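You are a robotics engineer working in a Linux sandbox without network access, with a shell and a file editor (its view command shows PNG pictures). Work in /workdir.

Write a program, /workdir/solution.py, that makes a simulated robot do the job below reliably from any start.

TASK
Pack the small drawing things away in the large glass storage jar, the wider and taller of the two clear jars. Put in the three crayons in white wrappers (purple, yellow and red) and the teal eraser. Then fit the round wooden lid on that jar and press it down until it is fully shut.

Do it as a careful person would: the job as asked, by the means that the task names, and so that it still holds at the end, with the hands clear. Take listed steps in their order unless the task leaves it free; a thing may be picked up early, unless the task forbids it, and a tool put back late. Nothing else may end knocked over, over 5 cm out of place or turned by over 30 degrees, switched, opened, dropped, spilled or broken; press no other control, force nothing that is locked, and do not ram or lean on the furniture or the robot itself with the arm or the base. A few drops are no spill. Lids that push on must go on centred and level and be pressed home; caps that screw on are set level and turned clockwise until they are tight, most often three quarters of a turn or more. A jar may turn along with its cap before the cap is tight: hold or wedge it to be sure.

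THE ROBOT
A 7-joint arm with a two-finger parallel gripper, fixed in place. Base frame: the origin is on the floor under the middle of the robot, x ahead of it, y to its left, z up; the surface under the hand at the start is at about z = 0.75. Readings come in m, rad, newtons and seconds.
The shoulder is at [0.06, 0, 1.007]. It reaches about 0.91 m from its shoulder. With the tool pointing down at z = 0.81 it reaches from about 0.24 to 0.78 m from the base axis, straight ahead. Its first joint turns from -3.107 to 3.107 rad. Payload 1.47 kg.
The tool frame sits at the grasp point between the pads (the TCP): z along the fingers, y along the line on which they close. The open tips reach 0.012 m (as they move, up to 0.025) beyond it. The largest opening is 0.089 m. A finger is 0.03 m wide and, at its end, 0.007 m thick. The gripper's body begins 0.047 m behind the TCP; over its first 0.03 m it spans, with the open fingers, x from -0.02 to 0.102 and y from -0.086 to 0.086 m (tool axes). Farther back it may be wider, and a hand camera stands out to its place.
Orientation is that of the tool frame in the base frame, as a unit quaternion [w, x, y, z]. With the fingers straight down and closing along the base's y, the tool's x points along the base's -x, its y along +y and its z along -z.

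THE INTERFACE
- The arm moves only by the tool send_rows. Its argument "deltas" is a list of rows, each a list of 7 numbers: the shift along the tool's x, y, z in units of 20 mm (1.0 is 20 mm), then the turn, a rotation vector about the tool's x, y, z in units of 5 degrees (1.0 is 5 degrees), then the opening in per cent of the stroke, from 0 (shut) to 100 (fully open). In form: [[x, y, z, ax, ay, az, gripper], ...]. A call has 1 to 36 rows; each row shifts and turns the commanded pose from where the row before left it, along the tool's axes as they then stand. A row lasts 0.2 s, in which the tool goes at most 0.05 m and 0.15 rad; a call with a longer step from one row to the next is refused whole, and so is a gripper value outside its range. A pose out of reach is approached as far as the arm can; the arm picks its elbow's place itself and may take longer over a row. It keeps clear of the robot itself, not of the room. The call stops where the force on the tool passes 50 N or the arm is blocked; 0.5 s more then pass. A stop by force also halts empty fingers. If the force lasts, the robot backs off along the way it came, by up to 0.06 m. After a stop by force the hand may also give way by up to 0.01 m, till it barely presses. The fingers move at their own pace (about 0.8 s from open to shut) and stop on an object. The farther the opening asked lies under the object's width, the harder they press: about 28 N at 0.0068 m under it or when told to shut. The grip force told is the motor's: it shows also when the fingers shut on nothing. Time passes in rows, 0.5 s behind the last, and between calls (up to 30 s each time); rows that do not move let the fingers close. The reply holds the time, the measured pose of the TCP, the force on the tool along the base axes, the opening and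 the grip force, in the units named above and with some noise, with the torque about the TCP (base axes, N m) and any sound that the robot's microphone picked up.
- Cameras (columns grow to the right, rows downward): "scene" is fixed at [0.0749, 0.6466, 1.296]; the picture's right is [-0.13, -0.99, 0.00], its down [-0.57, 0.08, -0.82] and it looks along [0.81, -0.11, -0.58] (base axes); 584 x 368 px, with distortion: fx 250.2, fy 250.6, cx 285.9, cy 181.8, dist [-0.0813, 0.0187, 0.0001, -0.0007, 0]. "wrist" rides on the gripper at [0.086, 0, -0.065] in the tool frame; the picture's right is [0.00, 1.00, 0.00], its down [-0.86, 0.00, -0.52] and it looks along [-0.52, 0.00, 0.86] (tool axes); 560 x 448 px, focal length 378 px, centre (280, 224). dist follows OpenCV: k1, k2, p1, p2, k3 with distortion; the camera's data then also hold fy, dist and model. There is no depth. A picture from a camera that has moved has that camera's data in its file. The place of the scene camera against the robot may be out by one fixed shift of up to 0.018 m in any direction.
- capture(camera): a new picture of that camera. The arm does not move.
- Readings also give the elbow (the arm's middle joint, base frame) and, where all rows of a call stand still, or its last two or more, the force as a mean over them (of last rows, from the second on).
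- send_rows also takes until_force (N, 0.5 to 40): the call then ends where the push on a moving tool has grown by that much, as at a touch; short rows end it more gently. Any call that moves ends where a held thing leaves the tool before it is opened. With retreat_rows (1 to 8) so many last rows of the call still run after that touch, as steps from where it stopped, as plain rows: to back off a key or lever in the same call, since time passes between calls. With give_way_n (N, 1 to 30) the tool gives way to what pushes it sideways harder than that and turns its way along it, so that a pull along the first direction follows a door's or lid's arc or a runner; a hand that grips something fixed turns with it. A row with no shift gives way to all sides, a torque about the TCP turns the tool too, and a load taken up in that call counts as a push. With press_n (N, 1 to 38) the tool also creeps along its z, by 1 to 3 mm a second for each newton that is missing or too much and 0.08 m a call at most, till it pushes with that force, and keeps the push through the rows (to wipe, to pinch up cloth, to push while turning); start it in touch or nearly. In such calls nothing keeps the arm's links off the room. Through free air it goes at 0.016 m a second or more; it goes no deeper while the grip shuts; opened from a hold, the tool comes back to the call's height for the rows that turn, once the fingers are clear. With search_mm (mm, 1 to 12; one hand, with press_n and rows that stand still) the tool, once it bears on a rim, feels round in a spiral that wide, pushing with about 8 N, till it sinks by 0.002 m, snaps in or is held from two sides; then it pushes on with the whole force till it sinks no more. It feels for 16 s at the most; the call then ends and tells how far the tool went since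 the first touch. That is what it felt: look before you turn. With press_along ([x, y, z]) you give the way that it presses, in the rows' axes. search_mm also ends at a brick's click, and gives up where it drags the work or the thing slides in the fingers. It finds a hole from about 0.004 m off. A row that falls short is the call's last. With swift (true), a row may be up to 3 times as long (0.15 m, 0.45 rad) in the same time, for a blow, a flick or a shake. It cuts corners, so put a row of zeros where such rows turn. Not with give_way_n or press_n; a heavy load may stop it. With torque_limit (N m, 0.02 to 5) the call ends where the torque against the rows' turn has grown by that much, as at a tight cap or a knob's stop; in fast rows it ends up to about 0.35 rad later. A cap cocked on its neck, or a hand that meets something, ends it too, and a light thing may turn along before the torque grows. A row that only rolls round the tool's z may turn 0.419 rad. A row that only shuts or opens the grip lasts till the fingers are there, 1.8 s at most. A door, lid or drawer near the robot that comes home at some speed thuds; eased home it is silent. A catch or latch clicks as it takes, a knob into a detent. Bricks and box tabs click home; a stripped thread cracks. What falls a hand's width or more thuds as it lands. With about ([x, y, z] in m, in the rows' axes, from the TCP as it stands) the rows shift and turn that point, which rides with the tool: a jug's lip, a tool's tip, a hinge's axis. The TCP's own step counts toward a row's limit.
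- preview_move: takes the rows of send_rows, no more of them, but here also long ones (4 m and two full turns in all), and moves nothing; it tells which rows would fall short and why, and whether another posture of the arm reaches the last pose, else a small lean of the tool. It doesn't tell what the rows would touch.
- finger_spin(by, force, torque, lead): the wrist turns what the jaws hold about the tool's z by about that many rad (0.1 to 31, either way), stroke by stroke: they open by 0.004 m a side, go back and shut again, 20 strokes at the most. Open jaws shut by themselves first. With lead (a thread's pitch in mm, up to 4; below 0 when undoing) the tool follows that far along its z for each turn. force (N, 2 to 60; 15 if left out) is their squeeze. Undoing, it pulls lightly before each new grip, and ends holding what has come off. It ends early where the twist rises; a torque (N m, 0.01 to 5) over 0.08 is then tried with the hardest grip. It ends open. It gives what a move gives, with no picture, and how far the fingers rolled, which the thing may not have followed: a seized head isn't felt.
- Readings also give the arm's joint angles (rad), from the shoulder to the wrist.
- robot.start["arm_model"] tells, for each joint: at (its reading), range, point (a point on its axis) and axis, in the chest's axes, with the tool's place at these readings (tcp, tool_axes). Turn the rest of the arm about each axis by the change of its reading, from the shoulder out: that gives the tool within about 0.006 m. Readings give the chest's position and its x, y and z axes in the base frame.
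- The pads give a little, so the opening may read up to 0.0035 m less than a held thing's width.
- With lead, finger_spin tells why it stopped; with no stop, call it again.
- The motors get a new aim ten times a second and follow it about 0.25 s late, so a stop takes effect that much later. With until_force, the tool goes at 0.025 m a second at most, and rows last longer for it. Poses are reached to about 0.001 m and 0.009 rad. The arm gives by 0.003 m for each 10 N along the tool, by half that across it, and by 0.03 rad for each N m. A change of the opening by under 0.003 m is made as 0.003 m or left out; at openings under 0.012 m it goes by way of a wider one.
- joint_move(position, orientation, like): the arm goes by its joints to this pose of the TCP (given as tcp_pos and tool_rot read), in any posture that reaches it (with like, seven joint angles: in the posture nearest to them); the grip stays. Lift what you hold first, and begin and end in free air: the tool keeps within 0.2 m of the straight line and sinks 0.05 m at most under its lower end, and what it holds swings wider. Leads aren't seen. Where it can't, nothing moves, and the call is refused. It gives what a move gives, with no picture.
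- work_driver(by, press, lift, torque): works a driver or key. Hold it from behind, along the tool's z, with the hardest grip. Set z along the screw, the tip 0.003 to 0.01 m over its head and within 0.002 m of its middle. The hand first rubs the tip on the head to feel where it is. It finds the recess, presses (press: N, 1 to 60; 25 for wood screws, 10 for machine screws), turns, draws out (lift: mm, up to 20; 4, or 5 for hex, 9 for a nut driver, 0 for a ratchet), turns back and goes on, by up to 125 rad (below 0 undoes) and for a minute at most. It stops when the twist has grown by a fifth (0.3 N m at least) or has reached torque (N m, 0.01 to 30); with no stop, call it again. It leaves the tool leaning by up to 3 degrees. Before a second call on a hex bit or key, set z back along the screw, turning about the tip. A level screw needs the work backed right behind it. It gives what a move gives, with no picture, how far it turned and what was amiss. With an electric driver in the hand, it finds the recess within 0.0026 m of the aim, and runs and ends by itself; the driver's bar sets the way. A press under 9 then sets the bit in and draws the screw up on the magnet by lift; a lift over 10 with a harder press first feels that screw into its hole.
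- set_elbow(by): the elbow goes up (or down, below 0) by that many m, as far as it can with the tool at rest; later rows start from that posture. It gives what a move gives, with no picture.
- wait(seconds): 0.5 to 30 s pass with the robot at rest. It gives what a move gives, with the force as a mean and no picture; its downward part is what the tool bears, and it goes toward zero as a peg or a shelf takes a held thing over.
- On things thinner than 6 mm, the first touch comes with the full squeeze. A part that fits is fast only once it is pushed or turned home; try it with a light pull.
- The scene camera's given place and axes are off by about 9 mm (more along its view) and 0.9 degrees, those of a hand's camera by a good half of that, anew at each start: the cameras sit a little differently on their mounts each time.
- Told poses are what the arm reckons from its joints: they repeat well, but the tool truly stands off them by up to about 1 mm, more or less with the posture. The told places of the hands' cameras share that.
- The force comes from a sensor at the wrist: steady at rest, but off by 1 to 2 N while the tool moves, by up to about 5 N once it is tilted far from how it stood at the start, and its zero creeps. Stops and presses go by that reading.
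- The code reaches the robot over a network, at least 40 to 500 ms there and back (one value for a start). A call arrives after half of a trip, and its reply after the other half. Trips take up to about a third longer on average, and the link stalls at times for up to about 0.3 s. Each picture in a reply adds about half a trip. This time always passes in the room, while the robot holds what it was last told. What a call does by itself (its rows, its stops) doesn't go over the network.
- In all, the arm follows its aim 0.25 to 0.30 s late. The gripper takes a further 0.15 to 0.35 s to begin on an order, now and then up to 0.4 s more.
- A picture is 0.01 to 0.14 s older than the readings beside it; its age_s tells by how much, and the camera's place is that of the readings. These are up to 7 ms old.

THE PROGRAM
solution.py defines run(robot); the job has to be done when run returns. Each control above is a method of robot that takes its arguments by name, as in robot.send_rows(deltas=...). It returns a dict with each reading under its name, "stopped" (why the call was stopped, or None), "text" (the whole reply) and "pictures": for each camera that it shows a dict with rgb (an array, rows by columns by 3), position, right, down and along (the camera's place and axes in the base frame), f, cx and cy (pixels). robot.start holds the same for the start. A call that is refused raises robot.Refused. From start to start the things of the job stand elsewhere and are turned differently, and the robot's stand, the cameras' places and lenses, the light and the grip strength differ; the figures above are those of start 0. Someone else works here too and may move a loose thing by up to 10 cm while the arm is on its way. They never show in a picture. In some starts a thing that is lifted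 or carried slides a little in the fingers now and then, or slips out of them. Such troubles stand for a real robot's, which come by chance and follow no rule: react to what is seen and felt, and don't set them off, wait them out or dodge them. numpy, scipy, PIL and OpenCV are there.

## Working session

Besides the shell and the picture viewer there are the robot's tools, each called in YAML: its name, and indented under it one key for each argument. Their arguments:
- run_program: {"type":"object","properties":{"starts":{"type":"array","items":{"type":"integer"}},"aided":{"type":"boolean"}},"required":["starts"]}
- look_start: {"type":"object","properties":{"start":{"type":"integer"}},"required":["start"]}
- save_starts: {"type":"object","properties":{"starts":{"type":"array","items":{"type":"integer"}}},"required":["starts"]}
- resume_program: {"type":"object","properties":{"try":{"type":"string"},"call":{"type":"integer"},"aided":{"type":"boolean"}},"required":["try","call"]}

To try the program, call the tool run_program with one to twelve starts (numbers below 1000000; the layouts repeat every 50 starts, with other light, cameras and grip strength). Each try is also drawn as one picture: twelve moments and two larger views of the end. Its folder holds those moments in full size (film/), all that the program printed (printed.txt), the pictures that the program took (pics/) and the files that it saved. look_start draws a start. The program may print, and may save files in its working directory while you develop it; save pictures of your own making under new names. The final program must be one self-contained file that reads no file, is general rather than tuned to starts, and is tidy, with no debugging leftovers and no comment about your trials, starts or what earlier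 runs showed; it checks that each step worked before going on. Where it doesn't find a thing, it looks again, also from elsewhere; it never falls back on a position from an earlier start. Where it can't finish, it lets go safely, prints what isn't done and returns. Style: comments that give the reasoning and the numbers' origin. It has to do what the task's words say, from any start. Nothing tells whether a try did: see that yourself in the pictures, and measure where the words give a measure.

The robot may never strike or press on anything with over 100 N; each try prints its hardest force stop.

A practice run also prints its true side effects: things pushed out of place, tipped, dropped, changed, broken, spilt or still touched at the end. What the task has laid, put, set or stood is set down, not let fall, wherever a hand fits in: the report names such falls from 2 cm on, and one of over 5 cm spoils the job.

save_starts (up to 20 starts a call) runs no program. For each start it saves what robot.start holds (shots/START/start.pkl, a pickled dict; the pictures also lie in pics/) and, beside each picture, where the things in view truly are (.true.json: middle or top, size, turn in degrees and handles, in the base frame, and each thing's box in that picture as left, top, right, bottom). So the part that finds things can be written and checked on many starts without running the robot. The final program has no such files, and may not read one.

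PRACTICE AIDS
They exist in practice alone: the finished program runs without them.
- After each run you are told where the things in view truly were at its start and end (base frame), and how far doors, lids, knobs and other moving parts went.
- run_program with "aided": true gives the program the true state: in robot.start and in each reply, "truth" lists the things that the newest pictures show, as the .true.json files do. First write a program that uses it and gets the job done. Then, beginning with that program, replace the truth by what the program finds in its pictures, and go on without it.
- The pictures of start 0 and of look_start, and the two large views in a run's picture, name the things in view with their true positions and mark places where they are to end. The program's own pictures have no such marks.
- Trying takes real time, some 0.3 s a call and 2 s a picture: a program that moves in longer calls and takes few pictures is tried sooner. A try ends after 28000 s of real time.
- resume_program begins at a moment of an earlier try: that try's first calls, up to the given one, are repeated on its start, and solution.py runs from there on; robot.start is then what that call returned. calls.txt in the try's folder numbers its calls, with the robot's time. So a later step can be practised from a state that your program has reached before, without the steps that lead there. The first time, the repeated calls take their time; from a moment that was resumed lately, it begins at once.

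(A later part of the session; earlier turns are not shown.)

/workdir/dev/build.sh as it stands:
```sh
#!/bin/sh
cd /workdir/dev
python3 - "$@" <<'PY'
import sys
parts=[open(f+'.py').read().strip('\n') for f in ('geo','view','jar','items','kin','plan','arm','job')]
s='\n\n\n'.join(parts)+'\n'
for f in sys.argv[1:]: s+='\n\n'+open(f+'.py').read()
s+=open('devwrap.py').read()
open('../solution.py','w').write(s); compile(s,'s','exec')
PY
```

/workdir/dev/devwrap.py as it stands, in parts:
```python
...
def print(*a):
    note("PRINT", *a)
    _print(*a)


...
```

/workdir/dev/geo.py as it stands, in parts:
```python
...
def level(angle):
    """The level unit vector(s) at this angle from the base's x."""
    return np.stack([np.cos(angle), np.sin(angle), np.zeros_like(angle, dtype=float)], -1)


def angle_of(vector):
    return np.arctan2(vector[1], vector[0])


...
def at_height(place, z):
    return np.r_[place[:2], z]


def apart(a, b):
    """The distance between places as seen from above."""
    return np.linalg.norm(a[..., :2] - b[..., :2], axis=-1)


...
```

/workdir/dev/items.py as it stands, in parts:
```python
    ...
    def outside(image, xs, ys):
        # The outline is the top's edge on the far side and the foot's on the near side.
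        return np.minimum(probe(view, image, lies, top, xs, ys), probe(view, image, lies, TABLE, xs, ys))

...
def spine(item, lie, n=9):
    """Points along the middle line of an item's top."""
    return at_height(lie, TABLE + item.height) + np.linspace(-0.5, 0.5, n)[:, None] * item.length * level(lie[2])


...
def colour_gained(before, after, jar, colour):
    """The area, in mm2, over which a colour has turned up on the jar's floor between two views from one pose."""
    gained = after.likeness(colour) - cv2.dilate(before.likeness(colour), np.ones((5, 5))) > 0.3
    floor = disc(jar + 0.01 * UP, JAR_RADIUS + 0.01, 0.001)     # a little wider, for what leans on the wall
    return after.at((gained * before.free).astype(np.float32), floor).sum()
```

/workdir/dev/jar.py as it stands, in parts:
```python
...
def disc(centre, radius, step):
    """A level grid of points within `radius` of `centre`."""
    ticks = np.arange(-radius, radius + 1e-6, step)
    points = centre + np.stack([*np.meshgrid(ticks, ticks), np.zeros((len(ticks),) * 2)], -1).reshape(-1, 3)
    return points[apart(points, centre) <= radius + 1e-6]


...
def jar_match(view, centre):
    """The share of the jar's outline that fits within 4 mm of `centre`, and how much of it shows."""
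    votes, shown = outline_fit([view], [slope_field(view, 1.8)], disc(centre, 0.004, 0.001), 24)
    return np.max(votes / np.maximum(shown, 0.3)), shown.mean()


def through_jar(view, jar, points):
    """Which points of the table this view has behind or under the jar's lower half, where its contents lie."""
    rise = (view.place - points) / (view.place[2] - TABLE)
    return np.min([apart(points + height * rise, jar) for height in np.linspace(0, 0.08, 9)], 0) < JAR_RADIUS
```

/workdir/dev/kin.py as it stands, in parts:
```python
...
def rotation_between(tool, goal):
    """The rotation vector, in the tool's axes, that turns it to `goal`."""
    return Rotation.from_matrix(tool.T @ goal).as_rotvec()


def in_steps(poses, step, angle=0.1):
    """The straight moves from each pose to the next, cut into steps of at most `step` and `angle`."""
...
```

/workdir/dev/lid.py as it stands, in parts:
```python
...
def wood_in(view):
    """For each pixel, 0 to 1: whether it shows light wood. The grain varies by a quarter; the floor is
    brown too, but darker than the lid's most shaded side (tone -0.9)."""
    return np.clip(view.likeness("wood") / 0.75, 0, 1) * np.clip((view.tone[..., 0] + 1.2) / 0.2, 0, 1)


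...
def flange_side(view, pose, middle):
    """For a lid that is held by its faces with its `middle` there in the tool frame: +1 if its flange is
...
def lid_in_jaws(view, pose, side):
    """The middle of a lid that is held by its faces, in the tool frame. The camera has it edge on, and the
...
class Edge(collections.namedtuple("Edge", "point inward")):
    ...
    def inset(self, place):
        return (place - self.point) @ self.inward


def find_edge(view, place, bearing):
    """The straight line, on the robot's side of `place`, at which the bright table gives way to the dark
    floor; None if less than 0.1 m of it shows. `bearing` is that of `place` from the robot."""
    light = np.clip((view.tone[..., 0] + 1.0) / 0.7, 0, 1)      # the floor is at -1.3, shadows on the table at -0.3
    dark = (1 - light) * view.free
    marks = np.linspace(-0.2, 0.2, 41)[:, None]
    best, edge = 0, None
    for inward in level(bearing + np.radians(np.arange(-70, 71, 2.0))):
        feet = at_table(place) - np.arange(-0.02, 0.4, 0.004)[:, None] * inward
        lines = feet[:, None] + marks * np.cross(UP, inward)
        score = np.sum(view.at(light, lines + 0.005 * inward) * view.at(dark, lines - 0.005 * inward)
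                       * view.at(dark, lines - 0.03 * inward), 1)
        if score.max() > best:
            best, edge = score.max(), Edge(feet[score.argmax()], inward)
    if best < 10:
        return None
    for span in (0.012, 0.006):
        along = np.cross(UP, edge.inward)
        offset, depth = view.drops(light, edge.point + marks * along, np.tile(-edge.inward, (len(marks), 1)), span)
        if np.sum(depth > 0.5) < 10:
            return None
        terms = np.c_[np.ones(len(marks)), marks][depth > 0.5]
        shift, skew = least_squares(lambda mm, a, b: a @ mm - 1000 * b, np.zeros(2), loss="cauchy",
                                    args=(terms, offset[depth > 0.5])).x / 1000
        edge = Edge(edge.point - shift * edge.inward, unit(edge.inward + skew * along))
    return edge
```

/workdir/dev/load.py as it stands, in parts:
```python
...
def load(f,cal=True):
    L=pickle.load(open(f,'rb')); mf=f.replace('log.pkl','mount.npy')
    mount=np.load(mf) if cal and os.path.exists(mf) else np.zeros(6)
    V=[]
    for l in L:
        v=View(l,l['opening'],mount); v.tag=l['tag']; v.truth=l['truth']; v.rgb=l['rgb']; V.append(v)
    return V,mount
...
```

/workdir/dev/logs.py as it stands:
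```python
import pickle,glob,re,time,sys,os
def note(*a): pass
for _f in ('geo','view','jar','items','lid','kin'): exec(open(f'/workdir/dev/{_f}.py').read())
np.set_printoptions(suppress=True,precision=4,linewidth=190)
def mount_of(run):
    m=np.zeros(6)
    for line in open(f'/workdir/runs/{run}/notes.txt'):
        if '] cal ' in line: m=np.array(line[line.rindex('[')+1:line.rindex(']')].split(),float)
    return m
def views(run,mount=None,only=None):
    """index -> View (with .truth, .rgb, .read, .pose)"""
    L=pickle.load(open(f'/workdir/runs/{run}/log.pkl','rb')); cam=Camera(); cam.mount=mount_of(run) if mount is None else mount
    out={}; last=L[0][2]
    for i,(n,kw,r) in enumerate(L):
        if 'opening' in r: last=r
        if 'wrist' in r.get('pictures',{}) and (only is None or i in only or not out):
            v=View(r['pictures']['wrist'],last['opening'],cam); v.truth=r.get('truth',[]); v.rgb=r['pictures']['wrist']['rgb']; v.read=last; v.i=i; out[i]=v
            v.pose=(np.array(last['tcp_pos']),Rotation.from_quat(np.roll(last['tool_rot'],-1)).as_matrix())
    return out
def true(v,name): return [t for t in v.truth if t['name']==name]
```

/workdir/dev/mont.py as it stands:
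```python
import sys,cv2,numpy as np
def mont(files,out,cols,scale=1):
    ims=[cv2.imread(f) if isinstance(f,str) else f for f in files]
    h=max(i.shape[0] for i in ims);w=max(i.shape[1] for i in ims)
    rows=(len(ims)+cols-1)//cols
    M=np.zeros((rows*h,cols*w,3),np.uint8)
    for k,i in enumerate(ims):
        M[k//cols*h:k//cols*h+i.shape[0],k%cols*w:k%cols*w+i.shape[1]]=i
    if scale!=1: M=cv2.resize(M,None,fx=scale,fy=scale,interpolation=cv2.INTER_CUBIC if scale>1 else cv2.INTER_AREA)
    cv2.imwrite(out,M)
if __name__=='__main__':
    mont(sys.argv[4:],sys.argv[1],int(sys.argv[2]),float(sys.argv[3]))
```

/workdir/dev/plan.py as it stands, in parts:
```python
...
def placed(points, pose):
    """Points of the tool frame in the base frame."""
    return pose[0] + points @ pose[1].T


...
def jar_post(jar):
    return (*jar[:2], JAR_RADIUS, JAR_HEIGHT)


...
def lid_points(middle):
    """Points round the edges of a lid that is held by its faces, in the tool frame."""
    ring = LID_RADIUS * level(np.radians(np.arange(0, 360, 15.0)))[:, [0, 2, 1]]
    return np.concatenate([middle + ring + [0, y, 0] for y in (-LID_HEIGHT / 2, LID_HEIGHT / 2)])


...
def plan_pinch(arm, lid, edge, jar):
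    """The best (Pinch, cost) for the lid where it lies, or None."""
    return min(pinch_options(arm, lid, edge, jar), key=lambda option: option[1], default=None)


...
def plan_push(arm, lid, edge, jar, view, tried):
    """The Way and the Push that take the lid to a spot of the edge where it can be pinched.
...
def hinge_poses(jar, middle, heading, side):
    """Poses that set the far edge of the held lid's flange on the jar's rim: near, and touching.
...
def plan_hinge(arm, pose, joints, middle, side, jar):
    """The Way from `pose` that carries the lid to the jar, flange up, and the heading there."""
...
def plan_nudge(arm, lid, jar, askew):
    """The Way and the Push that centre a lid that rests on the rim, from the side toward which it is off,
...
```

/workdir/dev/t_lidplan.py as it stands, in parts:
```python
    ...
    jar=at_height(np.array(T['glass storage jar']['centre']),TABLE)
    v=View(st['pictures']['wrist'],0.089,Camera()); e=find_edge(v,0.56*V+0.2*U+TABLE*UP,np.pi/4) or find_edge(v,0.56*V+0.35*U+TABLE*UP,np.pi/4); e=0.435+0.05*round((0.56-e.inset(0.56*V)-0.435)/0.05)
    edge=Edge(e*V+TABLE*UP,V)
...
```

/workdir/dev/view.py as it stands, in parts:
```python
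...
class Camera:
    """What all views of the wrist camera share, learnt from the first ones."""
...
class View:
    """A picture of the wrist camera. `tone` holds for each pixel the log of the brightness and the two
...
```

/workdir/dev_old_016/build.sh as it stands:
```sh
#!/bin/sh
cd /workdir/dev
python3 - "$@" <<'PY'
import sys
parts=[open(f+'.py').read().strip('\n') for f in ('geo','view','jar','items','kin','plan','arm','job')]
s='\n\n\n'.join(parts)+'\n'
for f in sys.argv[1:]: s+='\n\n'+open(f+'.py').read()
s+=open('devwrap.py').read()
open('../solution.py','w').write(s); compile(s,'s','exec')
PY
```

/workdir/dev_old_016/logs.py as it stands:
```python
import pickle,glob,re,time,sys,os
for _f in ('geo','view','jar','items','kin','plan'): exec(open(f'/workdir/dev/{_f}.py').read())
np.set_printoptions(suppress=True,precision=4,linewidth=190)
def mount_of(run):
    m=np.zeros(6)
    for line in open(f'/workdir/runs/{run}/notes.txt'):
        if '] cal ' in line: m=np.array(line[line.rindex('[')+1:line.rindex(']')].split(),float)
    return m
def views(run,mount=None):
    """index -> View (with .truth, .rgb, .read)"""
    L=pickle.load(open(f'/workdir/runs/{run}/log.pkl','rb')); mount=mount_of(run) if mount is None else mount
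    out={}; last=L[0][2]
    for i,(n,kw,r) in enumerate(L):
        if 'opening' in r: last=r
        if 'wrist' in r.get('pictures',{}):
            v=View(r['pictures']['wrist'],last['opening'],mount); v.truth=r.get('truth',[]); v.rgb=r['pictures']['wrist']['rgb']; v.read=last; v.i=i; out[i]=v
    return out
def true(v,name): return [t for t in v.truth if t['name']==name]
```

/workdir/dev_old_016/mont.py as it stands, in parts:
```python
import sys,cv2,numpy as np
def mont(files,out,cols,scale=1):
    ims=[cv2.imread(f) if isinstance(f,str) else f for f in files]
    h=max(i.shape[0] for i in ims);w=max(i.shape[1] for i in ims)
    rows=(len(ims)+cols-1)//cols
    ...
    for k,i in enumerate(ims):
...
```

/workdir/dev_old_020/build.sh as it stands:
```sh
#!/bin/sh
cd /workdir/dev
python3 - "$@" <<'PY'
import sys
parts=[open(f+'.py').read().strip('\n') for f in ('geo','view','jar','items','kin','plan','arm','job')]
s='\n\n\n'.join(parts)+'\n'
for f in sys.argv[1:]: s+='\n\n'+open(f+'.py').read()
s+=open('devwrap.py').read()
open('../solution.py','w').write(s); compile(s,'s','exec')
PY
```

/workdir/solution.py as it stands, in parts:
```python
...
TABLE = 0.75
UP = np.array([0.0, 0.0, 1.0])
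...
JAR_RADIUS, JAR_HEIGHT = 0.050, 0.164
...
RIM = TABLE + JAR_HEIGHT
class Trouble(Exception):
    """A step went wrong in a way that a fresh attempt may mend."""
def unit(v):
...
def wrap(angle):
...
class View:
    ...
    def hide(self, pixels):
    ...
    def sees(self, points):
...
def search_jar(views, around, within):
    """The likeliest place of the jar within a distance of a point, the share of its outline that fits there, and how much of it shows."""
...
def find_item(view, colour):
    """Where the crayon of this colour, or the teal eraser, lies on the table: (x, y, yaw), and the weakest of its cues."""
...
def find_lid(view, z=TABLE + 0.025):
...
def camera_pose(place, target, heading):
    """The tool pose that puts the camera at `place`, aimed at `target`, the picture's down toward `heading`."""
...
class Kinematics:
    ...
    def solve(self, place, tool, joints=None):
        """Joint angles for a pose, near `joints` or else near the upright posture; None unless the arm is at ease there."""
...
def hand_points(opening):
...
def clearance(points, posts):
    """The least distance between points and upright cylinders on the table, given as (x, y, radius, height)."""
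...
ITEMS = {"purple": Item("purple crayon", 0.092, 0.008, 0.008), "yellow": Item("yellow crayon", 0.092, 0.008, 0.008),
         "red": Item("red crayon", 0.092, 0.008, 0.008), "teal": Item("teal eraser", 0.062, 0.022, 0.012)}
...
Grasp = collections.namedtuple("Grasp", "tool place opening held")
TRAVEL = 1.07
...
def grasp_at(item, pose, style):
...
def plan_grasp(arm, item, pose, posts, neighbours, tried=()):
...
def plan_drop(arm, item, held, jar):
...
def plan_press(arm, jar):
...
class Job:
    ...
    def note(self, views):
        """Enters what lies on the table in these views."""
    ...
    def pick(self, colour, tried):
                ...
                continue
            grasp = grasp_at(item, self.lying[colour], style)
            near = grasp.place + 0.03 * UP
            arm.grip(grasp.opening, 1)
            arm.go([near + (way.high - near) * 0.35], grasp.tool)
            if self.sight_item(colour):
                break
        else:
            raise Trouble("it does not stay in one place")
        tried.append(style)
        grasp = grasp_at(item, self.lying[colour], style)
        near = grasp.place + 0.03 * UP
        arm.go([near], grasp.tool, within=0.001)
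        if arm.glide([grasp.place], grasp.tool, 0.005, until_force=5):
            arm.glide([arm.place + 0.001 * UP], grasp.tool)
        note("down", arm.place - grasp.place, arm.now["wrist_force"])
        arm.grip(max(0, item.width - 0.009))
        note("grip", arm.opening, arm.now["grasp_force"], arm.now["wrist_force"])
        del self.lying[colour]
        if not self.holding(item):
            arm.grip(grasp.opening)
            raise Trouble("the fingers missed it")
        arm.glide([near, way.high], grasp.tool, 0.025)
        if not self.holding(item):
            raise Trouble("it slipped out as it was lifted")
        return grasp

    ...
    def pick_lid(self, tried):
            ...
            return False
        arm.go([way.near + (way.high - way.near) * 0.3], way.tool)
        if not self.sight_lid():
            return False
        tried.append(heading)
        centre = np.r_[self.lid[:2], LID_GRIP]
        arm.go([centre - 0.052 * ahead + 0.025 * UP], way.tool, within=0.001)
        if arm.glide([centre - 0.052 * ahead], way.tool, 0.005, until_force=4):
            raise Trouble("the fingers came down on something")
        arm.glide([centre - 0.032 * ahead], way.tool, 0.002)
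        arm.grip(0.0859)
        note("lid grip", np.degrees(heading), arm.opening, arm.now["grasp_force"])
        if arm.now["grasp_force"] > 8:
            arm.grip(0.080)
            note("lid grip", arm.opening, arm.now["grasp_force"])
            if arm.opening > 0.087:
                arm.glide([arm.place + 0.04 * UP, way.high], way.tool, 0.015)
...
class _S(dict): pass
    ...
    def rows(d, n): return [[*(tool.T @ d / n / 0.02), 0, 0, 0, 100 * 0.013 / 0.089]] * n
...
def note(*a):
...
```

```bash
cd /workdir && cat > /tmp/t.py <<'EOF'
exec(open('/workdir/dev/logs.py').read())
exec(open('/workdir/dev/mont.py').read().split("if __name__")[0])
V=level(np.pi/4); U=level(3*np.pi/4); ims=[]; out=[]
for s in range(40):
    st=pickle.load(open(f'/workdir/shots/{s}/start.pkl','rb'))
    v=View(st['pictures']['wrist'],0.089,Camera()); e=find_edge(v,0.56*V+0.2*U+TABLE*UP,np.pi/4)
    fl=v.tone[...,0][(v.free>0)&(v.tone[...,0]<-0.8)]
    out.append('%d:%s/%.1f'%(s,None if e is None else round(0.56-e.inset(0.56*V+0.2*U),3),np.median(fl)))
    if e is None: ims.append(st['pictures']['wrist']['rgb'][...,::-1])
print(' '.join(out))
mont(ims[:6],'v/a.png',3,0.6)
EOF
python3 /tmp/t.py
```

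```text
0:0.434/-1.4 1:0.485/-1.5 2:0.439/-1.5 3:None/-1.5 4:0.438/-1.4 5:None/-1.4 6:None/-1.5 7:0.432/-1.4 8:0.434/-1.5 9:0.389/-1.4 10:None/-1.5 11:0.434/-1.5 12:None/-1.4 13:None/-1.4 14:0.438/-1.5 15:None/-1.4 16:0.434/-1.4 17:None/-1.4 18:None/-1.5 19:0.437/-1.4 20:None/-1.5 21:None/-1.5 22:None/-1.5 23:0.49/-1.5 24:0.436/-1.5 25:0.385/-1.4 26:None/-1.5 27:0.491/-1.5 28:0.436/-1.4 29:None/-1.4 30:None/-1.5 31:0.38/-1.5 32:0.38/-1.5 33:0.435/-1.4 34:0.384/-1.4 35:0.493/-1.5 36:0.439/-1.4 37:0.441/-1.5 38:None/-1.5 39:None/-1.4
```

View /workdir/v/a.png

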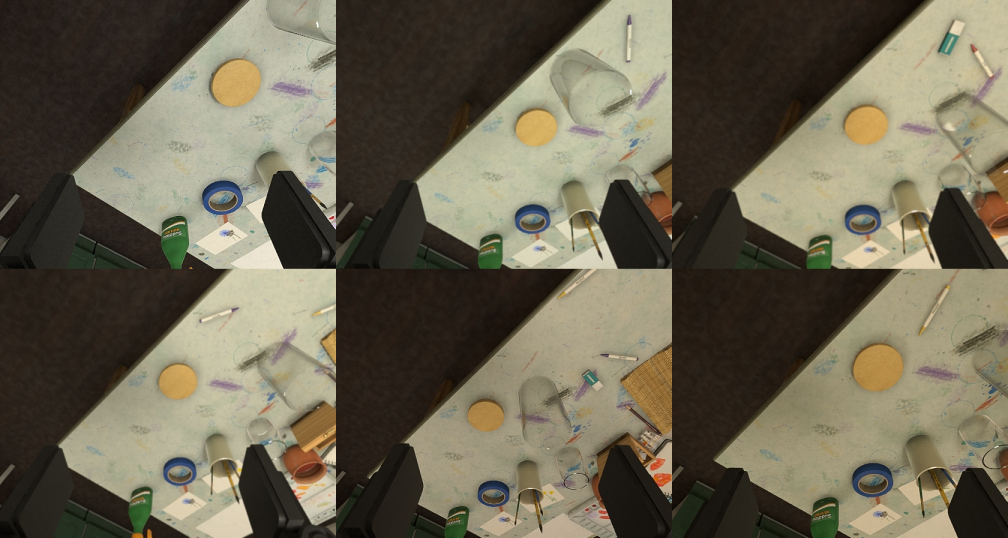

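```bash
cd /workdir && sed -i 's/or find_edge(v,0.56\*V+0.35\*U+TABLE\*UP,np.pi\/4)/or find_edge(v,0.56*V-0.15*U+TABLE*UP,np.pi\/4)/' dev/t_lidplan.py && sed -i 's/the floor is at -1.3/the floor is at -1.4/' dev/lid.py && (python3 dev/t_lidplan.py $(seq 0 19) > /tmp/a.txt 2>&1 & python3 dev/t_lidplan.py $(seq 20 39) > /tmp/b.txt 2>&1; wait); cat /tmp/a.txt /tmp/b.txt
```

```text
2 e0.435 u-0.22 jar(-0.09,0.14)  push(-30,-85,f1 r0.3) pinch yaw 20 side 1 cost 0.6 q4 2.59 | hinge 60 | hinge 60 costs 4.8 0.5 0.5 0.0 7.7s
5 e0.385 u-0.27 jar(-0.18,0.06)  push(-60,-85,f0 r-0.3) pinch yaw 10 side 1 cost 0.0 q4 2.55 | hinge 60 | hinge 60 costs 4.6 0.2 0.3 0.0 2.5s
6 e0.435 u-0.22 jar(-0.15,0.24)  push(-103,38,f0 r0.0) push(-60,-123,f1 r0.0) pinch yaw 10 side 1 cost 0.0 q4 2.35 | hinge 60 | hinge 60 costs 4.9 1.6 0.4 0.2 0.1 9.7s
11 e0.435 u-0.22 jar(-0.14,0.16)  push(-84,71,f1 r-0.3) push(-60,-156,f1 r0.0) pinch yaw 10 side 1 cost 0.0 q4 2.42 | hinge 60 | hinge 60 costs 7.7 2.0 0.3 0.3 0.0 10.5s
12 e0.435 u-0.22 jar(-0.13,0.16)  push(-55,95,f1 r-0.3) push(-60,-180,f1 r0.0) pinch yaw 10 side 1 cost 0.0 q4 2.52 | hinge 60 | hinge 60 costs 7.4 2.2 0.4 0.3 0.0 11.9s
14 e0.435 u-0.27 jar(-0.24,0.23)  push(-110,-0,f0 r0.0) push(0,-85,f1 r0.0) pinch yaw 10 side 1 cost 0.0 q4 2.36 | hinge 60 | hinge 60 costs 6.3 1.6 0.4 0.2 0.1 13.7s
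15 e0.435 u-0.22 jar(-0.09,0.19)  push(30,-85,f0 r0.0) pinch yaw 30 side 1 cost 1.6 q4 2.60 | hinge 60 | hinge 60 costs 4.8 0.6 0.6 0.0 10.4s
16 e0.435 u-0.22 jar(-0.15,0.21)  push(-103,38,f1 r-0.3) push(-30,-123,f1 r0.0) pinch yaw 10 side 1 cost 0.0 q4 2.46 | hinge 60 | hinge 60 costs 6.6 1.7 0.4 0.3 0.0 15.5s
17 e0.435 u-0.22 jar(-0.15,0.24)  push(-120,-85,f1 r-0.3) pinch yaw 10 side 1 cost 0.0 q4 2.50 | hinge 60 | hinge 60 costs 4.8 0.4 0.3 0.1 7.6s
21 e0.435 u-0.27 jar(-0.17,0.19)  push(30,-85,f1 r0.3) pinch yaw 20 side 1 cost 0.9 q4 2.62 | hinge 60 | hinge 60 costs 4.8 0.6 0.6 0.0 7.9s
22 e0.485 u-0.22 jar(-0.16,0.24)  push(-103,38,f0 r0.0) push(-30,-123,f1 r0.0) pinch yaw 10 side 1 cost 0.0 q4 2.41 | hinge 50 | hinge 60 costs 5.1 1.8 0.4 0.2 0.7 14.1s
26 e0.435 u-0.22 jar(-0.12,0.14)  push(-55,95,f1 r-0.3) push(-90,-180,f1 r0.0) pinch yaw 10 side 1 cost 0.0 q4 2.42 | hinge 60 | hinge 60 costs 7.6 2.1 0.3 0.3 0.0 9.7s
28 e0.435 u-0.27 jar(-0.16,0.11)  push(-30,-85,f1 r0.3) pinch yaw 20 side 1 cost 0.3 q4 2.43 | hinge 60 | hinge 60 costs 4.7 0.2 0.2 0.0 5.0s
31 e0.385 u-0.22 jar(-0.14,0.21)  push(-84,71,f1 r0.0) push(-30,-156,f1 r0.0) pinch yaw 10 side 1 cost 0.0 q4 2.54 | hinge 60 | hinge 60 costs 6.0 2.0 0.4 0.4 0.0 12.1s
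37 e0.435 u-0.22 jar(-0.12,0.22)  push(-84,71,f1 r0.0) push(-90,-156,f1 r0.0) pinch yaw 10 side 1 cost 0.0 q4 2.31 | hinge 60 | hinge 60 costs 5.1 1.9 0.4 0.3 0.0 12.8s
39 e0.385 u-0.27 jar(-0.22,0.23)  push(-110,-0,f0 r0.0) push(-120,-85,f1 r0.0) pinch yaw 10 side 1 cost 0.0 q4 1.95 | hinge 60 | hinge 60 costs 5.8 1.1 0.3 0.2 0.0 10.8s
```

```bash
cd /workdir && python3 - <<'EOF'
import pickle
L=pickle.load(open('runs/019_start6/log.pkl','rb'))
print(L[64][2]['text']); print(L[64][1]); print(L[36][2]['stopped'] if 'stopped' in L[36][2] else None, L[35][2]['stopped'])
import glob,collections,re
C=collections.Counter()
for f in glob.glob('runs/016*/log.pkl'):
    for n,kw,r in pickle.load(open(f,'rb')):
        if r.get('stopped'): C[re.sub(r'\d+','N',r['stopped'])]+=1
print(C)
print(L[0][2]['arm_model']['range'])
EOF
```

```text
clock: 74.4
tcp_pos: [0.5489, 0.3452, 1.058]
tool_rot: [0.004, 0.953, 0.302, -0.004]
wrist_force: [0.3, 0.2, 0.5]
ft_torque: [-0.02, 0.05, 0.01]
opening: 0.0
grasp_force: 20.1
joint angles: [0.595, 0.469, 0.031, 1.15, -0.017, 1.532, 0.01]
elbow: [0.2069, 0.1019, 1.245]
joints allow a turn about the tool's z of: [3.142, -3.142]
chest position: [-0.0002, 0.0002, 1.0068]
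chest axes: [[1.0, 0.0, 0.0], [0.0, 1.0, 0.0], [0.0, 0.0, 1.0]]
{'deltas': [[-0.06049647703418753, -0.034812515383584444, -1.260695548115854, -0.009168453433629873, -0.1231130181245887, 0.016299010614540446, 0.0], [-0.5000000000000002, -4.531223760889724e-17, -1.1374999999999995, 0.0, 0.0, 0.0, 0.0], [-0.5000000000000002, -4.531223760889724e-17, -1.1374999999999995, 0.0, 0.0, 0.0, 0.0], [-0.5000000000000002, -4.531223760889724e-17, -1.1374999999999995, 0.0, 0.0, 0.0, 0.0], [-0.5000000000000002, -4.531223760889724e-17, -1.1374999999999995, 0.0, 0.0, 0.0, 0.0]]}
None stopped in row 15: the force on the tool changed by as much as was asked; the commanded pose now lies on the row's line, as far along as the tool got
Counter({'stopped in row N: the held thing left the tool; the commanded pose is now the measured one': 11, "stopped in row N: the force on the tool changed by as much as was asked; the commanded pose now lies on the row's line, as far along as the tool got": 4, 'the held thing left the tool; the commanded pose is now the measured one': 2})
[[-3.05433, 3.05433], [-2.02458, 2.05949], [-3.05433, 3.05433], [-0.05236, 3.15905], [-3.05433, 3.05433], [-1.65806, 3.10669], [-3.05433, 3.05433]]
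```

```bash
cd /workdir && cat > dev/arm.py <<'EOF'
# ---------------------------------------------------------------- moving

class Arm(Kinematics):
    def __init__(self, robot):
        super().__init__(robot.start)
        self.robot, self.now = robot, robot.start       # now: the newest readings
        self.jaws = STROKE                              # the opening asked for
        self.snapped = False                            # whether a snap has been heard
        self.camera = Camera()

    @property
    def place(self):
        return np.array(self.now["tcp_pos"], float)

    @property
    def tool(self):
        return Rotation.from_quat(np.roll(self.now["tool_rot"], -1)).as_matrix()

    @property
    def pose(self):
        return self.place, self.tool

    @property
    def joints(self):
        return np.array(self.now["joint angles"], float)

    @property
    def opening(self):
        return self.now["opening"]

    @property
    def loaded(self):
        """Whether something keeps the jaws from shutting. The grip force would show on nothing, too."""
        return self.jaws == 0 and self.opening > 0.003

    def holds(self, *widths):
        """Whether the jaws hold something of one of these widths. The pads give by up to 3.5 mm."""
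        return self.loaded and any(-0.0036 < self.opening - width < 0.0025 for width in widths)

    def send(self, rows, **options):
        """Sends rows of (shift, turn) in m and rad; gives the reason if the call was stopped."""
        units = [0.02] * 3 + [np.radians(5)] * 3
        for first in range(0, len(rows), 36):
            deltas = [(row / units).tolist() + [100 * self.jaws / STROKE] for row in np.array(rows[first:first + 36])]
            try:
                self.now = self.robot.send_rows(deltas=deltas, **options)
            except self.robot.Refused as refusal:
                raise Trouble(f"a move was refused ({refusal})") from refusal
            self.snapped |= "snap" in self.now["text"]
            if self.now["stopped"]:
                break
        return self.now["stopped"]

    def pause(self, rows, **options):
        return self.send(np.zeros((rows, 6)), **options)

    def glide(self, poses, step=0.03, **options):
        """Moves straight through these poses, `step` a row; gives the reason if it was stopped."""
        stops = list(in_steps([self.pose, *poses], step))
        return self.send([np.r_[tool.T @ (end - place), rotation_between(tool, goal)]
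                          for (place, tool), (end, goal) in zip(stops, stops[1:])], **options)

    def shift(self, *shifts, step=0.03, **options):
        """As glide, through places that are given from where the tool is."""
        return self.glide([(self.place + shift, self.tool) for shift in shifts], step, **options)

    def go(self, poses, step=0.03, within=0.002):
        """Glides through free air and makes sure of the last pose, as rows add up small errors on a long way."""
        place, tool = poses[-1]
        for _ in range(3):
            stopped = self.glide(poses, step)
            off, askew = np.linalg.norm(self.place - place), np.linalg.norm(rotation_between(self.tool, tool))
            if stopped or off > 0.03 or (off < within and askew < 0.012):
                break
            poses = poses[-1:]
        if off > within + 0.002 or askew > 0.03:
            raise Trouble(f"the arm did not get there ({stopped})")

    def rise(self):
        """Lifts the hand clear: back from under the lid if it is level, then up till all of it is at travel height."""
        z = TRAVEL - 0.025 - (hand_points(STROKE) @ self.tool[2]).min()
        if self.place[2] < z - 0.03 and self.tool[2, 2] > -0.5:
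            self.shift(-0.04 * level(angle_of(self.tool[:, 2])), step=0.01)
        for _ in range(3):
            if self.place[2] > z - 0.03:
                return
            # Upright for as much of 0.1 m as it can, which takes the fingers out of the jar. Far out
            # the rest has to slant toward the base, close in away from it.
            outward, up = level(self.bearing(self.place)), z - self.place[2]
            first = self.first_in_reach([min(up, lift) * UP for lift in (0.1, 0.07, 0.04)])
            self.shift(first, self.first_in_reach([up * UP - pull * outward for pull in (0, 0.04, 0.08, 0.13, -0.05)]))
        if self.place[2] < z - 0.05:
            raise Trouble("the hand does not come clear")

    def first_in_reach(self, shifts):
        return next((shift for shift in shifts if self.solve((self.place + shift, self.tool), self.joints) is not None),
                    shifts[0])

    def swing(self, way):
        """Goes by the joints, above everything, to the first pose of a Way."""
        self.rise()
        place, tool = way.poses[0]
        orientation = np.roll(Rotation.from_matrix(tool).as_quat(), 1)
        try:
            self.now = self.robot.joint_move(position=place.tolist(), orientation=orientation.tolist(),
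                                             like=way.joints.tolist())
        except self.robot.Refused as refusal:
            raise Trouble(f"a swing was refused ({refusal})") from refusal
        if np.linalg.norm(self.place - place) > 0.01:
            raise Trouble(f"a swing fell short ({self.now['stopped']})")

    def grip(self, opening):
        """Sets the jaws and waits for them: they begin up to 0.75 s late."""
        if opening != self.jaws:
            self.jaws = opening
            self.pause(3)

    def look(self):
        self.pause(1)       # a picture is up to 0.14 s older than its camera's told place
        return View(self.robot.capture(camera="wrist")["pictures"]["wrist"], self.opening, self.camera)
EOF
cat > dev/desk.py <<'EOF'
# ---------------------------------------------------------------- keeping track of the things

# Stations for overviews, 0.49 m over the table: the camera's bearing (degrees) and distance from the base,
# the bearing of its aim, and a twist (rad) that lays the picture's length along the table. The first set
# covers what the arm can reach; the second has the same from other sides, past the jar and the fingers.
SURVEY = [(73, 0.62, 63, 0.3), (42, 0.56, 42, 0.0), (9, 0.62, 21, -0.3)]
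SECOND_SURVEY = [(25, 0.50, 5, 0.0), (30, 0.70, 35, 0.0), (60, 0.70, 55, 0.0), (68, 0.50, 85, 0.0)]

# The share of the jar's outline that has to fit before a step goes on. A place with no jar scores up to
# about 0.7; less fits from close by, where the hand and its load hide and shade the glass.
JAR_MATCH = {"over": 0.72, "inside": 0.5, "beside": 0.5}


class Desk:
    """Where the things are, and the looking that keeps this up to date: someone else may move them."""

    def __init__(self, arm):
        self.arm = arm
        self.jar = None             # the middle of its foot
        self.lid = None             # the middle of its top, while it lies on the table
        self.edge = None
        self.lying = {}             # the newest Sighting of each item that is on the table
        self.jar_in_doubt = True
        self.failed_match = {}
        self.needed_match = dict(JAR_MATCH)
        self.calibration_views = []

    def look_from(self, place, target, heading):
        """The view from this place, or None if the arm cannot put the camera there."""
        pose = camera_pose(place, target, heading)
        joints = self.arm.solve(pose)
        if joints is None or joints[3] < 0.75:
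            return None
        self.arm.rise()
        if not self.arm.loaded:
            self.arm.grip(STROKE)       # open fingers hide least
        self.arm.swing(Way([pose], joints))
        return self.arm.look()

    def look_at(self, target, offset, heading):
        """The view of `target` from `offset` away, or from as little nearer to the base as it takes."""
        for pull in (0.0, 0.05, 0.1, 0.15, 0.2, 0.3):
            view = self.look_from(target + offset - pull * level(self.arm.bearing(target)), target, heading)
            if view:
                return view
        raise Trouble("the camera cannot be brought there")

    def overviews(self, stations):
        views = [self.look_from(distance * level(np.radians(bearing)) + (TABLE + 0.49) * UP,
                                0.64 * level(np.radians(aim)) + TABLE * UP, np.radians(aim) + np.pi + twist)
                 for bearing, distance, aim, twist in stations]
        return [view for view in views if view]

    def calibrate(self, views):
        """Six views from well apart fix the camera's mount; more add nothing."""
        if len(self.calibration_views) < 6:
            self.calibration_views += views
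            calibrate(self.arm.camera, self.calibration_views)

    def survey(self):
        views, start = self.overviews(SURVEY), self.arm.robot.start
        self.calibrate([View(start["pictures"]["wrist"], start["opening"], self.arm.camera), *views])
        self.locate_jar(views)
        self.enter(views, ITEMS)

    def enter(self, views, items):
        """Notes where these views have the items and the lid on the table."""
        for item in items:
            found = [seen for seen in (find_item(view, item) for view in views) if seen.sure > SURE
                     and not through_jar(seen.view, self.jar, at_height(seen.lie, TABLE))]
            note("enter", item.colour, [(round(f.sure, 2), f.lie) for f in found])
            for seen in found:
                if item not in self.lying or seen.sure > self.lying[item].sure:
                    self.lying[item] = seen
        top, sure = max((find_lid(view, TABLE + LID_HEIGHT) for view in views), key=lambda fit: fit[1])
        note("enter lid", top, sure)
        if sure > 0.4:
            self.lid = top

    def posts(self):
        return [jar_post(self.jar)] + ([] if self.lid is None else [(*self.lid[:2], LID_RADIUS, LID_HEIGHT)])

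    def neighbours(self, item):
        """The other items, as rows of small posts."""
        return [(*point[:2], seen.item.width / 2, seen.item.height)
                for other, seen in self.lying.items() if other != item for point in spine(seen.item, seen.lie, 16)]

    # ---- the jar

    def locate_jar(self, views=()):
        """Finds the jar in overviews, and then exactly in two close views from opposite sides."""
        for stations in (SURVEY, SECOND_SURVEY + SURVEY):
            views = views or self.overviews(stations)
            table = disc(TABLE * UP, REACH - JAR_RADIUS, 0.004)
            rough = search_jar(views, table[np.any([view.sees(table) for view in views], 0)])[0]
            headings = self.arm.bearing(rough) + np.pi + np.array([-1.7, 1.7])
            close = [self.look_at(rough + 0.07 * UP, 0.32 * UP - 0.16 * level(heading), heading) for heading in headings]
            self.calibrate(close)
            jar, match, shown = search_jar(close, disc(rough, 0.12, 0.004))
            note("jar", rough, jar, match, shown)
            if match > 0.5 and shown > 2:
                # If it never moved, a check that failed only had a poor view, and need do no better next time.
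                unmoved = self.jar is not None and apart(jar, self.jar) < 0.003
                self.needed_match = {**self.needed_match, **self.failed_match} if unmoved else dict(JAR_MATCH)
                self.jar, self.jar_in_doubt, self.failed_match = jar, False, {}
                return
            views = ()
        raise Trouble("the large jar is not to be seen")

    def settle_doubt(self):
        if self.jar_in_doubt:
            self.locate_jar()

    def jar_shows(self, view, stage):
        """Whether a view from this stage of a step bears out the jar's place. If not, that is in doubt."""
        match, shown = jar_match(view, self.jar)
        note("jar match", stage, match, shown)
        if match < self.needed_match[stage]:
            self.jar_in_doubt, self.failed_match = True, {stage: match - 0.08}
        return not self.jar_in_doubt

    def watch_jar(self, view):
        """For views that may have the jar by the way: Trouble if it shows somewhere else than it should."""
        jar, match, shown = search_jar([view], disc(self.jar, 0.11, 0.004))
        note("jar watch", jar - self.jar, match, shown)
        if match > 0.75 and shown > 1.8 and apart(jar, self.jar) > 0.008:
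            self.jar_in_doubt = True
            raise Trouble("the jar has been moved")

    # ---- the small things

    def seek_item(self, item):
        """Whether the item is on the table. Short of a clear sighting, the second survey is made too."""
        for stations in (SURVEY, SECOND_SURVEY):
            if item not in self.lying or (stations is SECOND_SURVEY and self.lying[item].sure < 0.7):
                self.enter(self.overviews(stations), [item])
        return item in self.lying

    def sight_item(self, item):
        """Looks at the item from where the hand is, and gives its newest Sighting."""
        view, before = self.arm.look(), self.lying[item]
        self.watch_jar(view)
        seen = find_item(view, item)
        note("sight", item.colour, seen.lie, seen.sure, seen.item.width)
        # A weaker fit will do at the very place where the item is expected.
        if seen.sure > 0.4 and (apart(seen.lie, before.lie) < 0.015 or seen.sure > SURE) \
                and apart(seen.lie, self.jar) > JAR_RADIUS:
            # The grip is the same from either end, so the yaw is kept within a quarter turn of the last.
            yaw = before.lie[2] + wrap(2 * (seen.lie[2] - before.lie[2])) / 2
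            self.lying[item] = seen._replace(lie=np.r_[seen.lie[:2], yaw])
        elif view.sees(spine(before.item, before.lie)).mean() > 0.7:
            del self.lying[item]
            raise Trouble("it is no longer where it lay")
        return self.lying[item]

    # ---- the lid

    def sight_lid(self):
        """Measures the lid on the table, and the edge near it, from above. Gives the view."""
        for ahead in (0.05, 0.05, 0.12):
            for stations in (SURVEY, SECOND_SURVEY):
                if self.lid is None:
                    self.enter(self.overviews(stations), [])
            if self.lid is None:
                self.jar_in_doubt = True        # it may have been moved with the lid on
                break
            # From over the table, the edge's outline is its true limit and not the start of its rounding.
            before, bearing = self.lid, self.arm.bearing(self.lid)
            view = self.look_at(before - ahead * level(bearing), 0.38 * UP + (ahead + 0.02) * level(bearing),
                                bearing + np.pi)
            self.watch_jar(view)
            top, sure = find_lid(view, TABLE + LID_HEIGHT)
            self.lid = top if sure > 0.4 else None
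            self.edge = find_edge(view, before, bearing) or self.edge
            note("sight lid", top, sure, self.edge and (self.edge.inset(before if top is None else top), np.degrees(angle_of(self.edge.inward))))
            if self.lid is not None and self.edge and apart(top, before) < 0.04:
                return view
        raise Trouble("it is not to be seen on the table")

    def lid_on_jar(self):
        """The middle of the lid's top if it lies on the jar, where its gasket holds it 2 mm high; else None."""
        bearing = self.arm.bearing(self.jar)
        view = self.look_at(at_height(self.jar, RIM), 0.27 * UP, bearing + np.pi)
        top, sure = find_lid(view, RIM + FLANGE + 0.002)
        note("lid on jar", None if top is None else top - self.jar, sure)
        return top if sure > 0.3 and apart(top, self.jar) < JAR_RADIUS else None

    def check_lid(self, top):
        """With the hand close over the lid: Trouble unless its face is there."""
        view, face = self.arm.look(), disc(top, 0.8 * LID_RADIUS, 0.005)
        face = face[view.sees(face)]
        note("lid face", len(face), view.at(wood_in(view), face).mean() if len(face) else None)
        if len(face) and view.at(wood_in(view), face).mean() < 0.85:
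            raise Trouble("it is no longer where it lay")
EOF
cat > dev/job.py <<'EOF'
# ---------------------------------------------------------------- the job

class Job:
    def __init__(self, robot):
        self.arm = Arm(robot)
        self.desk = Desk(self.arm)
        self.way_back = None    # for what the jaws hold: the Way to where it lay, the opening, and a pose clear of it
        self.undone = [f"the {item.name} is not in the jar" for item in ITEMS] + ["the jar is not shut"]

    def do(self):
        self.desk.survey()
        outcomes = [self.pack(item) for item in ITEMS]
        if all(outcomes) and self.shut():
            self.undone.pop()

    def let_go(self):
        """Sets down what the jaws hold where it came from, and lifts the hand clear."""
        arm = self.arm
        if arm.loaded:
            way, opening, clear = self.way_back
            arm.swing(way)
            arm.go(way.poses[1:-1], 0.02)
            arm.glide(way.poses[-1:], 0.004, until_force=4)
            arm.grip(opening)
            arm.glide([clear], 0.01)
        arm.rise()

    def recover(self, name, trouble):
        print(f"{name}: {trouble}; trying again")
        self.let_go()

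    def check_hold(self):
        if not self.arm.loaded:
            raise Trouble("it slipped out of the fingers")

    # ---- the small things

    def pack(self, item):
        """Gets an item into the jar. False if it is known to be outside."""
        desk, tried, lifted = self.desk, [], False
        for _ in range(10):
            try:
                desk.settle_doubt()
                if not desk.seek_item(item):
                    break
                held = self.pick(item, tried)
                lifted = True
                if self.put_in(item, held):
                    self.undone.remove(f"the {item.name} is not in the jar")
                    return True
            except Trouble as trouble:
                self.recover(item.name, trouble)
        if not lifted or item in desk.lying:
            return False
        # It left the fingers unseen and is nowhere on the table; the other things may hide it in the jar.
        print(f"{item.name}: not seen to land, but not on the table, so it is taken to be in the jar")
        self.undone.remove(f"the {item.name} is not in the jar")
        return True

    def approach(self, item, tried):
        """Brings the fingers 0.07 m over the item, looking from above and from there. Gives the Way and the Grasp."""
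        arm, desk = self.arm, self.desk

        def grasp_as_seen():
            """The planned style of grasp on the item as it shows now; None if that takes a new plan."""
            grasp = grasp_at(desk.sight_item(item), style)
            (place, tool), (planned, planned_tool) = grasp.poses[-1], way.poses[-1]
            near = apart(place, planned) < 0.025 and np.linalg.norm(rotation_between(tool, planned_tool)) < 0.25
            clear = clearance(placed(hand_points(grasp.opening), grasp.poses[-1]), desk.posts()) > 0.003
            return grasp if near and clear else None

        for _ in range(4):
            way, style = plan_grasp(arm, desk.lying[item], desk.posts(), desk.neighbours(item), tried)
            note("grasp", item.colour, np.array(style), way.joints)
            arm.rise()
            arm.grip(STROKE)
            arm.swing(way)
            grasp = grasp_as_seen()
            if grasp:
                arm.grip(grasp.opening)
                arm.go(grasp.poses[:1])
                grasp = grasp_as_seen()
            if grasp:
                tried.append(style)
                return Way([way.poses[0], *grasp.poses], way.joints), grasp
        raise Trouble("it does not stay in one place")

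    def pick(self, item, tried):
        """Takes the item; gives points on it in the tool frame."""
        arm = self.arm
        way, grasp = self.approach(item, tried)
        _, near, down = way.poses
        arm.grip(grasp.opening)
        arm.go([near], within=0.001)
        if arm.glide([down], 0.005, until_force=5):
            arm.shift(0.0015 * UP)      # off what they met, so that they do not drag it as they close
        note("down", arm.place - down[0], arm.now["wrist_force"])
        arm.grip(0)
        note("grip", arm.opening, arm.now["grasp_force"], arm.now["wrist_force"])
        if not arm.holds(item.width, item.height):
            arm.grip(grasp.opening)
            raise Trouble("the fingers missed it")
        self.way_back = way, grasp.opening, near
        del self.desk.lying[item]
        return grasp.held

    def put_in(self, item, held):
        """Lowers the held item into the jar and lets go. True if it is then seen on the jar's floor."""
        arm, desk = self.arm, self.desk
        opening = arm.opening + 0.012
        arm.glide(self.way_back[0].poses[1::-1], 0.025)
        for _ in range(4):
            self.check_hold()
            desk.settle_doubt()
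            way = plan_drop(arm, held, opening, desk.jar)
            high, near, inside = way.poses
            arm.swing(way)
            arm.go([near])
            self.check_hold()
            if not desk.jar_shows(arm.look(), "over"):
                continue
            arm.glide([inside], 0.005, until_force=3)
            note("lower", arm.place - inside[0])
            before = arm.look()
            self.check_hold()
            # What is in the jar may stop it a little early; the rim would stop it 0.06 m early or more.
            if arm.place[2] - inside[0][2] > 0.04:
                desk.jar_in_doubt = True
                raise Trouble("it catches on the rim")
            if desk.jar_shows(before, "inside"):
                arm.grip(opening)
                gained = colour_gained(before, arm.look(), desk.jar, item.colour)
                note("gained", gained)
                arm.go([near, high], within=0.005)
                return gained > 15      # a crayon's butt alone shows 40 mm2
            arm.go([near, high], within=0.005)
        raise Trouble("the jar does not stay in one place")

    # ---- the lid

    def shut(self):
        """Works the lid from wherever it is found, one step for each look, until it is home."""
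        desk, pushes, nudges = self.desk, [], 0
        for _ in range(20):
            try:
                desk.settle_doubt()
                lid = desk.lid_on_jar() if desk.lid is None else None
                if lid is None:
                    self.bring_lid(pushes)
                elif self.press(lid):
                    return True
                else:
                    # Where its offset is too small to tell the way, the next nudge comes from another side.
                    self.nudge(2.1 * nudges)
                    nudges += 1
            except Trouble as trouble:
                self.recover("lid", trouble)
        return False

    def bring_lid(self, pushes):
        """Takes the lid to the jar if it can be pinched where it lies, or else pushes it toward the edge."""
        arm, desk = self.arm, self.desk
        view = desk.sight_lid()
        pinch = plan_pinch(arm, desk.lid, desk.edge, desk.jar)
        if pinch:
            self.pinch(pinch[0])
            self.lay_on(pinch[0].middle)
        else:
            way, push = plan_push(arm, desk.lid, desk.edge, desk.jar, view, pushes)
            pushes.append(push)
            self.slide(way, push, desk.lid)
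            desk.lid = push.end

    def slide(self, way, push, lid):
        arm = self.arm
        _, above, behind, end = way.poses
        note("push", push.start, push.end - push.start, push[2:], way.joints)
        arm.swing(way)
        arm.grip(push.opening)
        arm.go([above], within=0.001)
        self.desk.check_lid(lid)
        if arm.glide([behind], 0.005, until_force=4):
            raise Trouble("the fingers came down on something")
        blocked = arm.glide([end], 0.005, until_force=6)        # the lid slides at about 1 N
        if not blocked:
            arm.go([end], 0.005, within=0.0015)
        back = 0.006 * unit(behind[0] - end[0])
        arm.shift(back, back + 0.04 * UP, step=0.01)
        if blocked:
            raise Trouble("something is in its way")

    def pinch(self, pinch):
        """Takes the overhanging lid by its faces and lifts it."""
        arm = self.arm
        high, back, grip = pinch.way.poses
        note("pinch", pinch.middle, np.degrees(angle_of(grip[1][:, 2])), pinch.way.joints)
        arm.swing(pinch.way)
        arm.grip(PINCH_OPENING)
        arm.go([back], 0.02, within=0.001)
        arm.glide([grip], 0.004, until_force=4)
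        note("at lid", arm.place - grip[0], arm.now["wrist_force"], arm.joints)
        if apart(arm.place, grip[0]) < 0.005:
            arm.grip(0)
        note("grip", arm.opening, arm.now["grasp_force"], arm.now["wrist_force"])
        if not arm.holds(LID_HEIGHT):
            arm.grip(PINCH_OPENING)
            raise Trouble("the fingers missed it")
        over = at_height(pinch.lift[-1][0], high[0][2]), high[1]
        self.way_back = Way([over, *pinch.lift[::-1]], pinch.way.joints), PINCH_OPENING, back
        self.desk.lid = None
        arm.go(pinch.lift[1:], 0.015, within=0.004)
        self.check_hold()

    def lay_on(self, middle):
        """Sets the held lid's far edge on the rim and draws the fingers out, so that it sinks into the mouth."""
        arm, desk = self.arm, self.desk

        def measure(view, before):
            """The lid may have slid in the fingers."""
            found = lid_in_jaws(view, arm.pose, side)
            note("in jaws", found, side)
            return before if found is None else found

        view = arm.look()
        side = flange_side(view, arm.pose, middle)
        middle = measure(view, middle)
        way, heading = plan_hinge(arm, arm.pose, arm.joints, middle, side, desk.jar)
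        arm.go(way.poses[1:-1], 0.02)
        view = arm.look()
        self.check_hold()
        middle = measure(view, middle)
        view.hide(placed(lid_points(middle), arm.pose))
        if not desk.jar_shows(view, "beside"):
            raise Trouble("the jar does not show where it stood")

        place, tool = hinge_poses(desk.jar, middle, heading, side)[-1]
        arm.go([(place + 0.015 * UP, tool)], 0.01, within=0.0007)
        touched = arm.glide([(place - 0.006 * UP, tool)], 0.002, until_force=2)
        note("hinge", np.degrees(heading - arm.bearing(desk.jar)), arm.place - place, arm.now["wrist_force"], arm.joints)
        self.check_hold()
        # The plug would meet the rim 10 mm sooner than the flange does.
        if not touched or arm.place[2] - place[2] > 0.004:
            arm.shift(0.04 * UP, step=0.01)
            desk.jar_in_doubt = True
            raise Trouble("it does not meet the rim where it should")
        # The hand rises by nearly as much as the lower finger drops, so the lid stays on that finger.
        arm.jaws = LID_HEIGHT + 0.005
        arm.shift(0.002 * side * tool[:, 1])
        arm.pause(3)
        arm.shift(-0.036 * level(heading), step=0.002)

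    def feel_lid(self, home):
        """Lowers the shut fingers on the lid; gives how much higher than home they touch."""
        place, tool = home
        self.arm.go([(place + 0.015 * UP, tool)], 0.01, within=0.001)
        if not self.arm.glide([(place - 0.005 * UP, tool)], 0.002, until_force=3):
            raise Trouble("the fingers do not find it on the jar")
        note("feel", self.arm.place - place, self.arm.now["wrist_force"])
        return self.arm.place[2] - place[2]

    def press(self, lid):
        """Presses the lid home. False, and no press, if it does not lie centred and level in the mouth."""
        arm = self.arm
        if apart(lid, self.desk.jar) > 0.005:       # the plug has 3 mm of play
            return False
        way = plan_press(arm, lid)
        _, near, home = way.poses
        arm.swing(way)
        arm.grip(0)
        arm.go([near])
        self.desk.check_lid(lid)
        height = self.feel_lid(home)
        if height > 0.0042:     # in the mouth it stands 2 mm high; with its plug on the rim, 5 mm or more
            return False
        # No harder than it takes, but one step more after the snap, so that it is all the way home.
        arm.snapped, down = False, (-arm.tool[2]).tolist()
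        for force in (12, 20, 28, 38):
            was_home = arm.snapped
            arm.pause(5, press_n=force, press_along=down)
            note("press", force, arm.place - home[0], arm.now["wrist_force"], arm.snapped)
            if was_home:
                break
        if not arm.snapped:
            arm.shift(-0.0025 * UP, step=0.001)     # 8 N more, at the arm's 0.3 mm a newton
            arm.pause(3)
        arm.shift(0.02 * UP, step=0.01)
        after = self.feel_lid(home)
        arm.shift(0.03 * UP, step=0.01)
        # Home, it is 2 mm lower than before; one that was home already neither snaps nor sinks.
        if not (arm.snapped and after < 0.002) and after > max(height - 0.001, 0.0005):
            raise Trouble("it does not go home")
        return True

    def nudge(self, askew):
        """Centres a lid that rests on the rim. Laying it on may have shifted the jar, so both are measured anew."""
        self.desk.locate_jar()
        lid = self.desk.lid_on_jar()
        if lid is None:
            raise Trouble("it is no longer on the jar")
        way, push = plan_nudge(self.arm, lid, self.desk.jar, askew if apart(lid, self.desk.jar) < 0.005 else 0)
        self.slide(way, push, lid)


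def run(robot):
    job = Job(robot)
    for step in (job.do, job.let_go):
        try:
            step()
        except Trouble as trouble:
            print(f"stopped: {trouble}")
    print("not done: " + "; ".join(job.undone) if job.undone else "done: all four things are in the jar, and it is shut")
EOF
sed -i "s/('geo','view','jar','items','kin','plan','arm','job')/('geo','view','jar','items','lid','kin','plan','arm','desk','job')/" dev/build.sh && dev/build.sh && wc solution.py && python3 -m pyflakes solution.py 2>&1 | head
```

```text
 1695 11135 85527 solution.py
python3.13: No module named pyflakes
```

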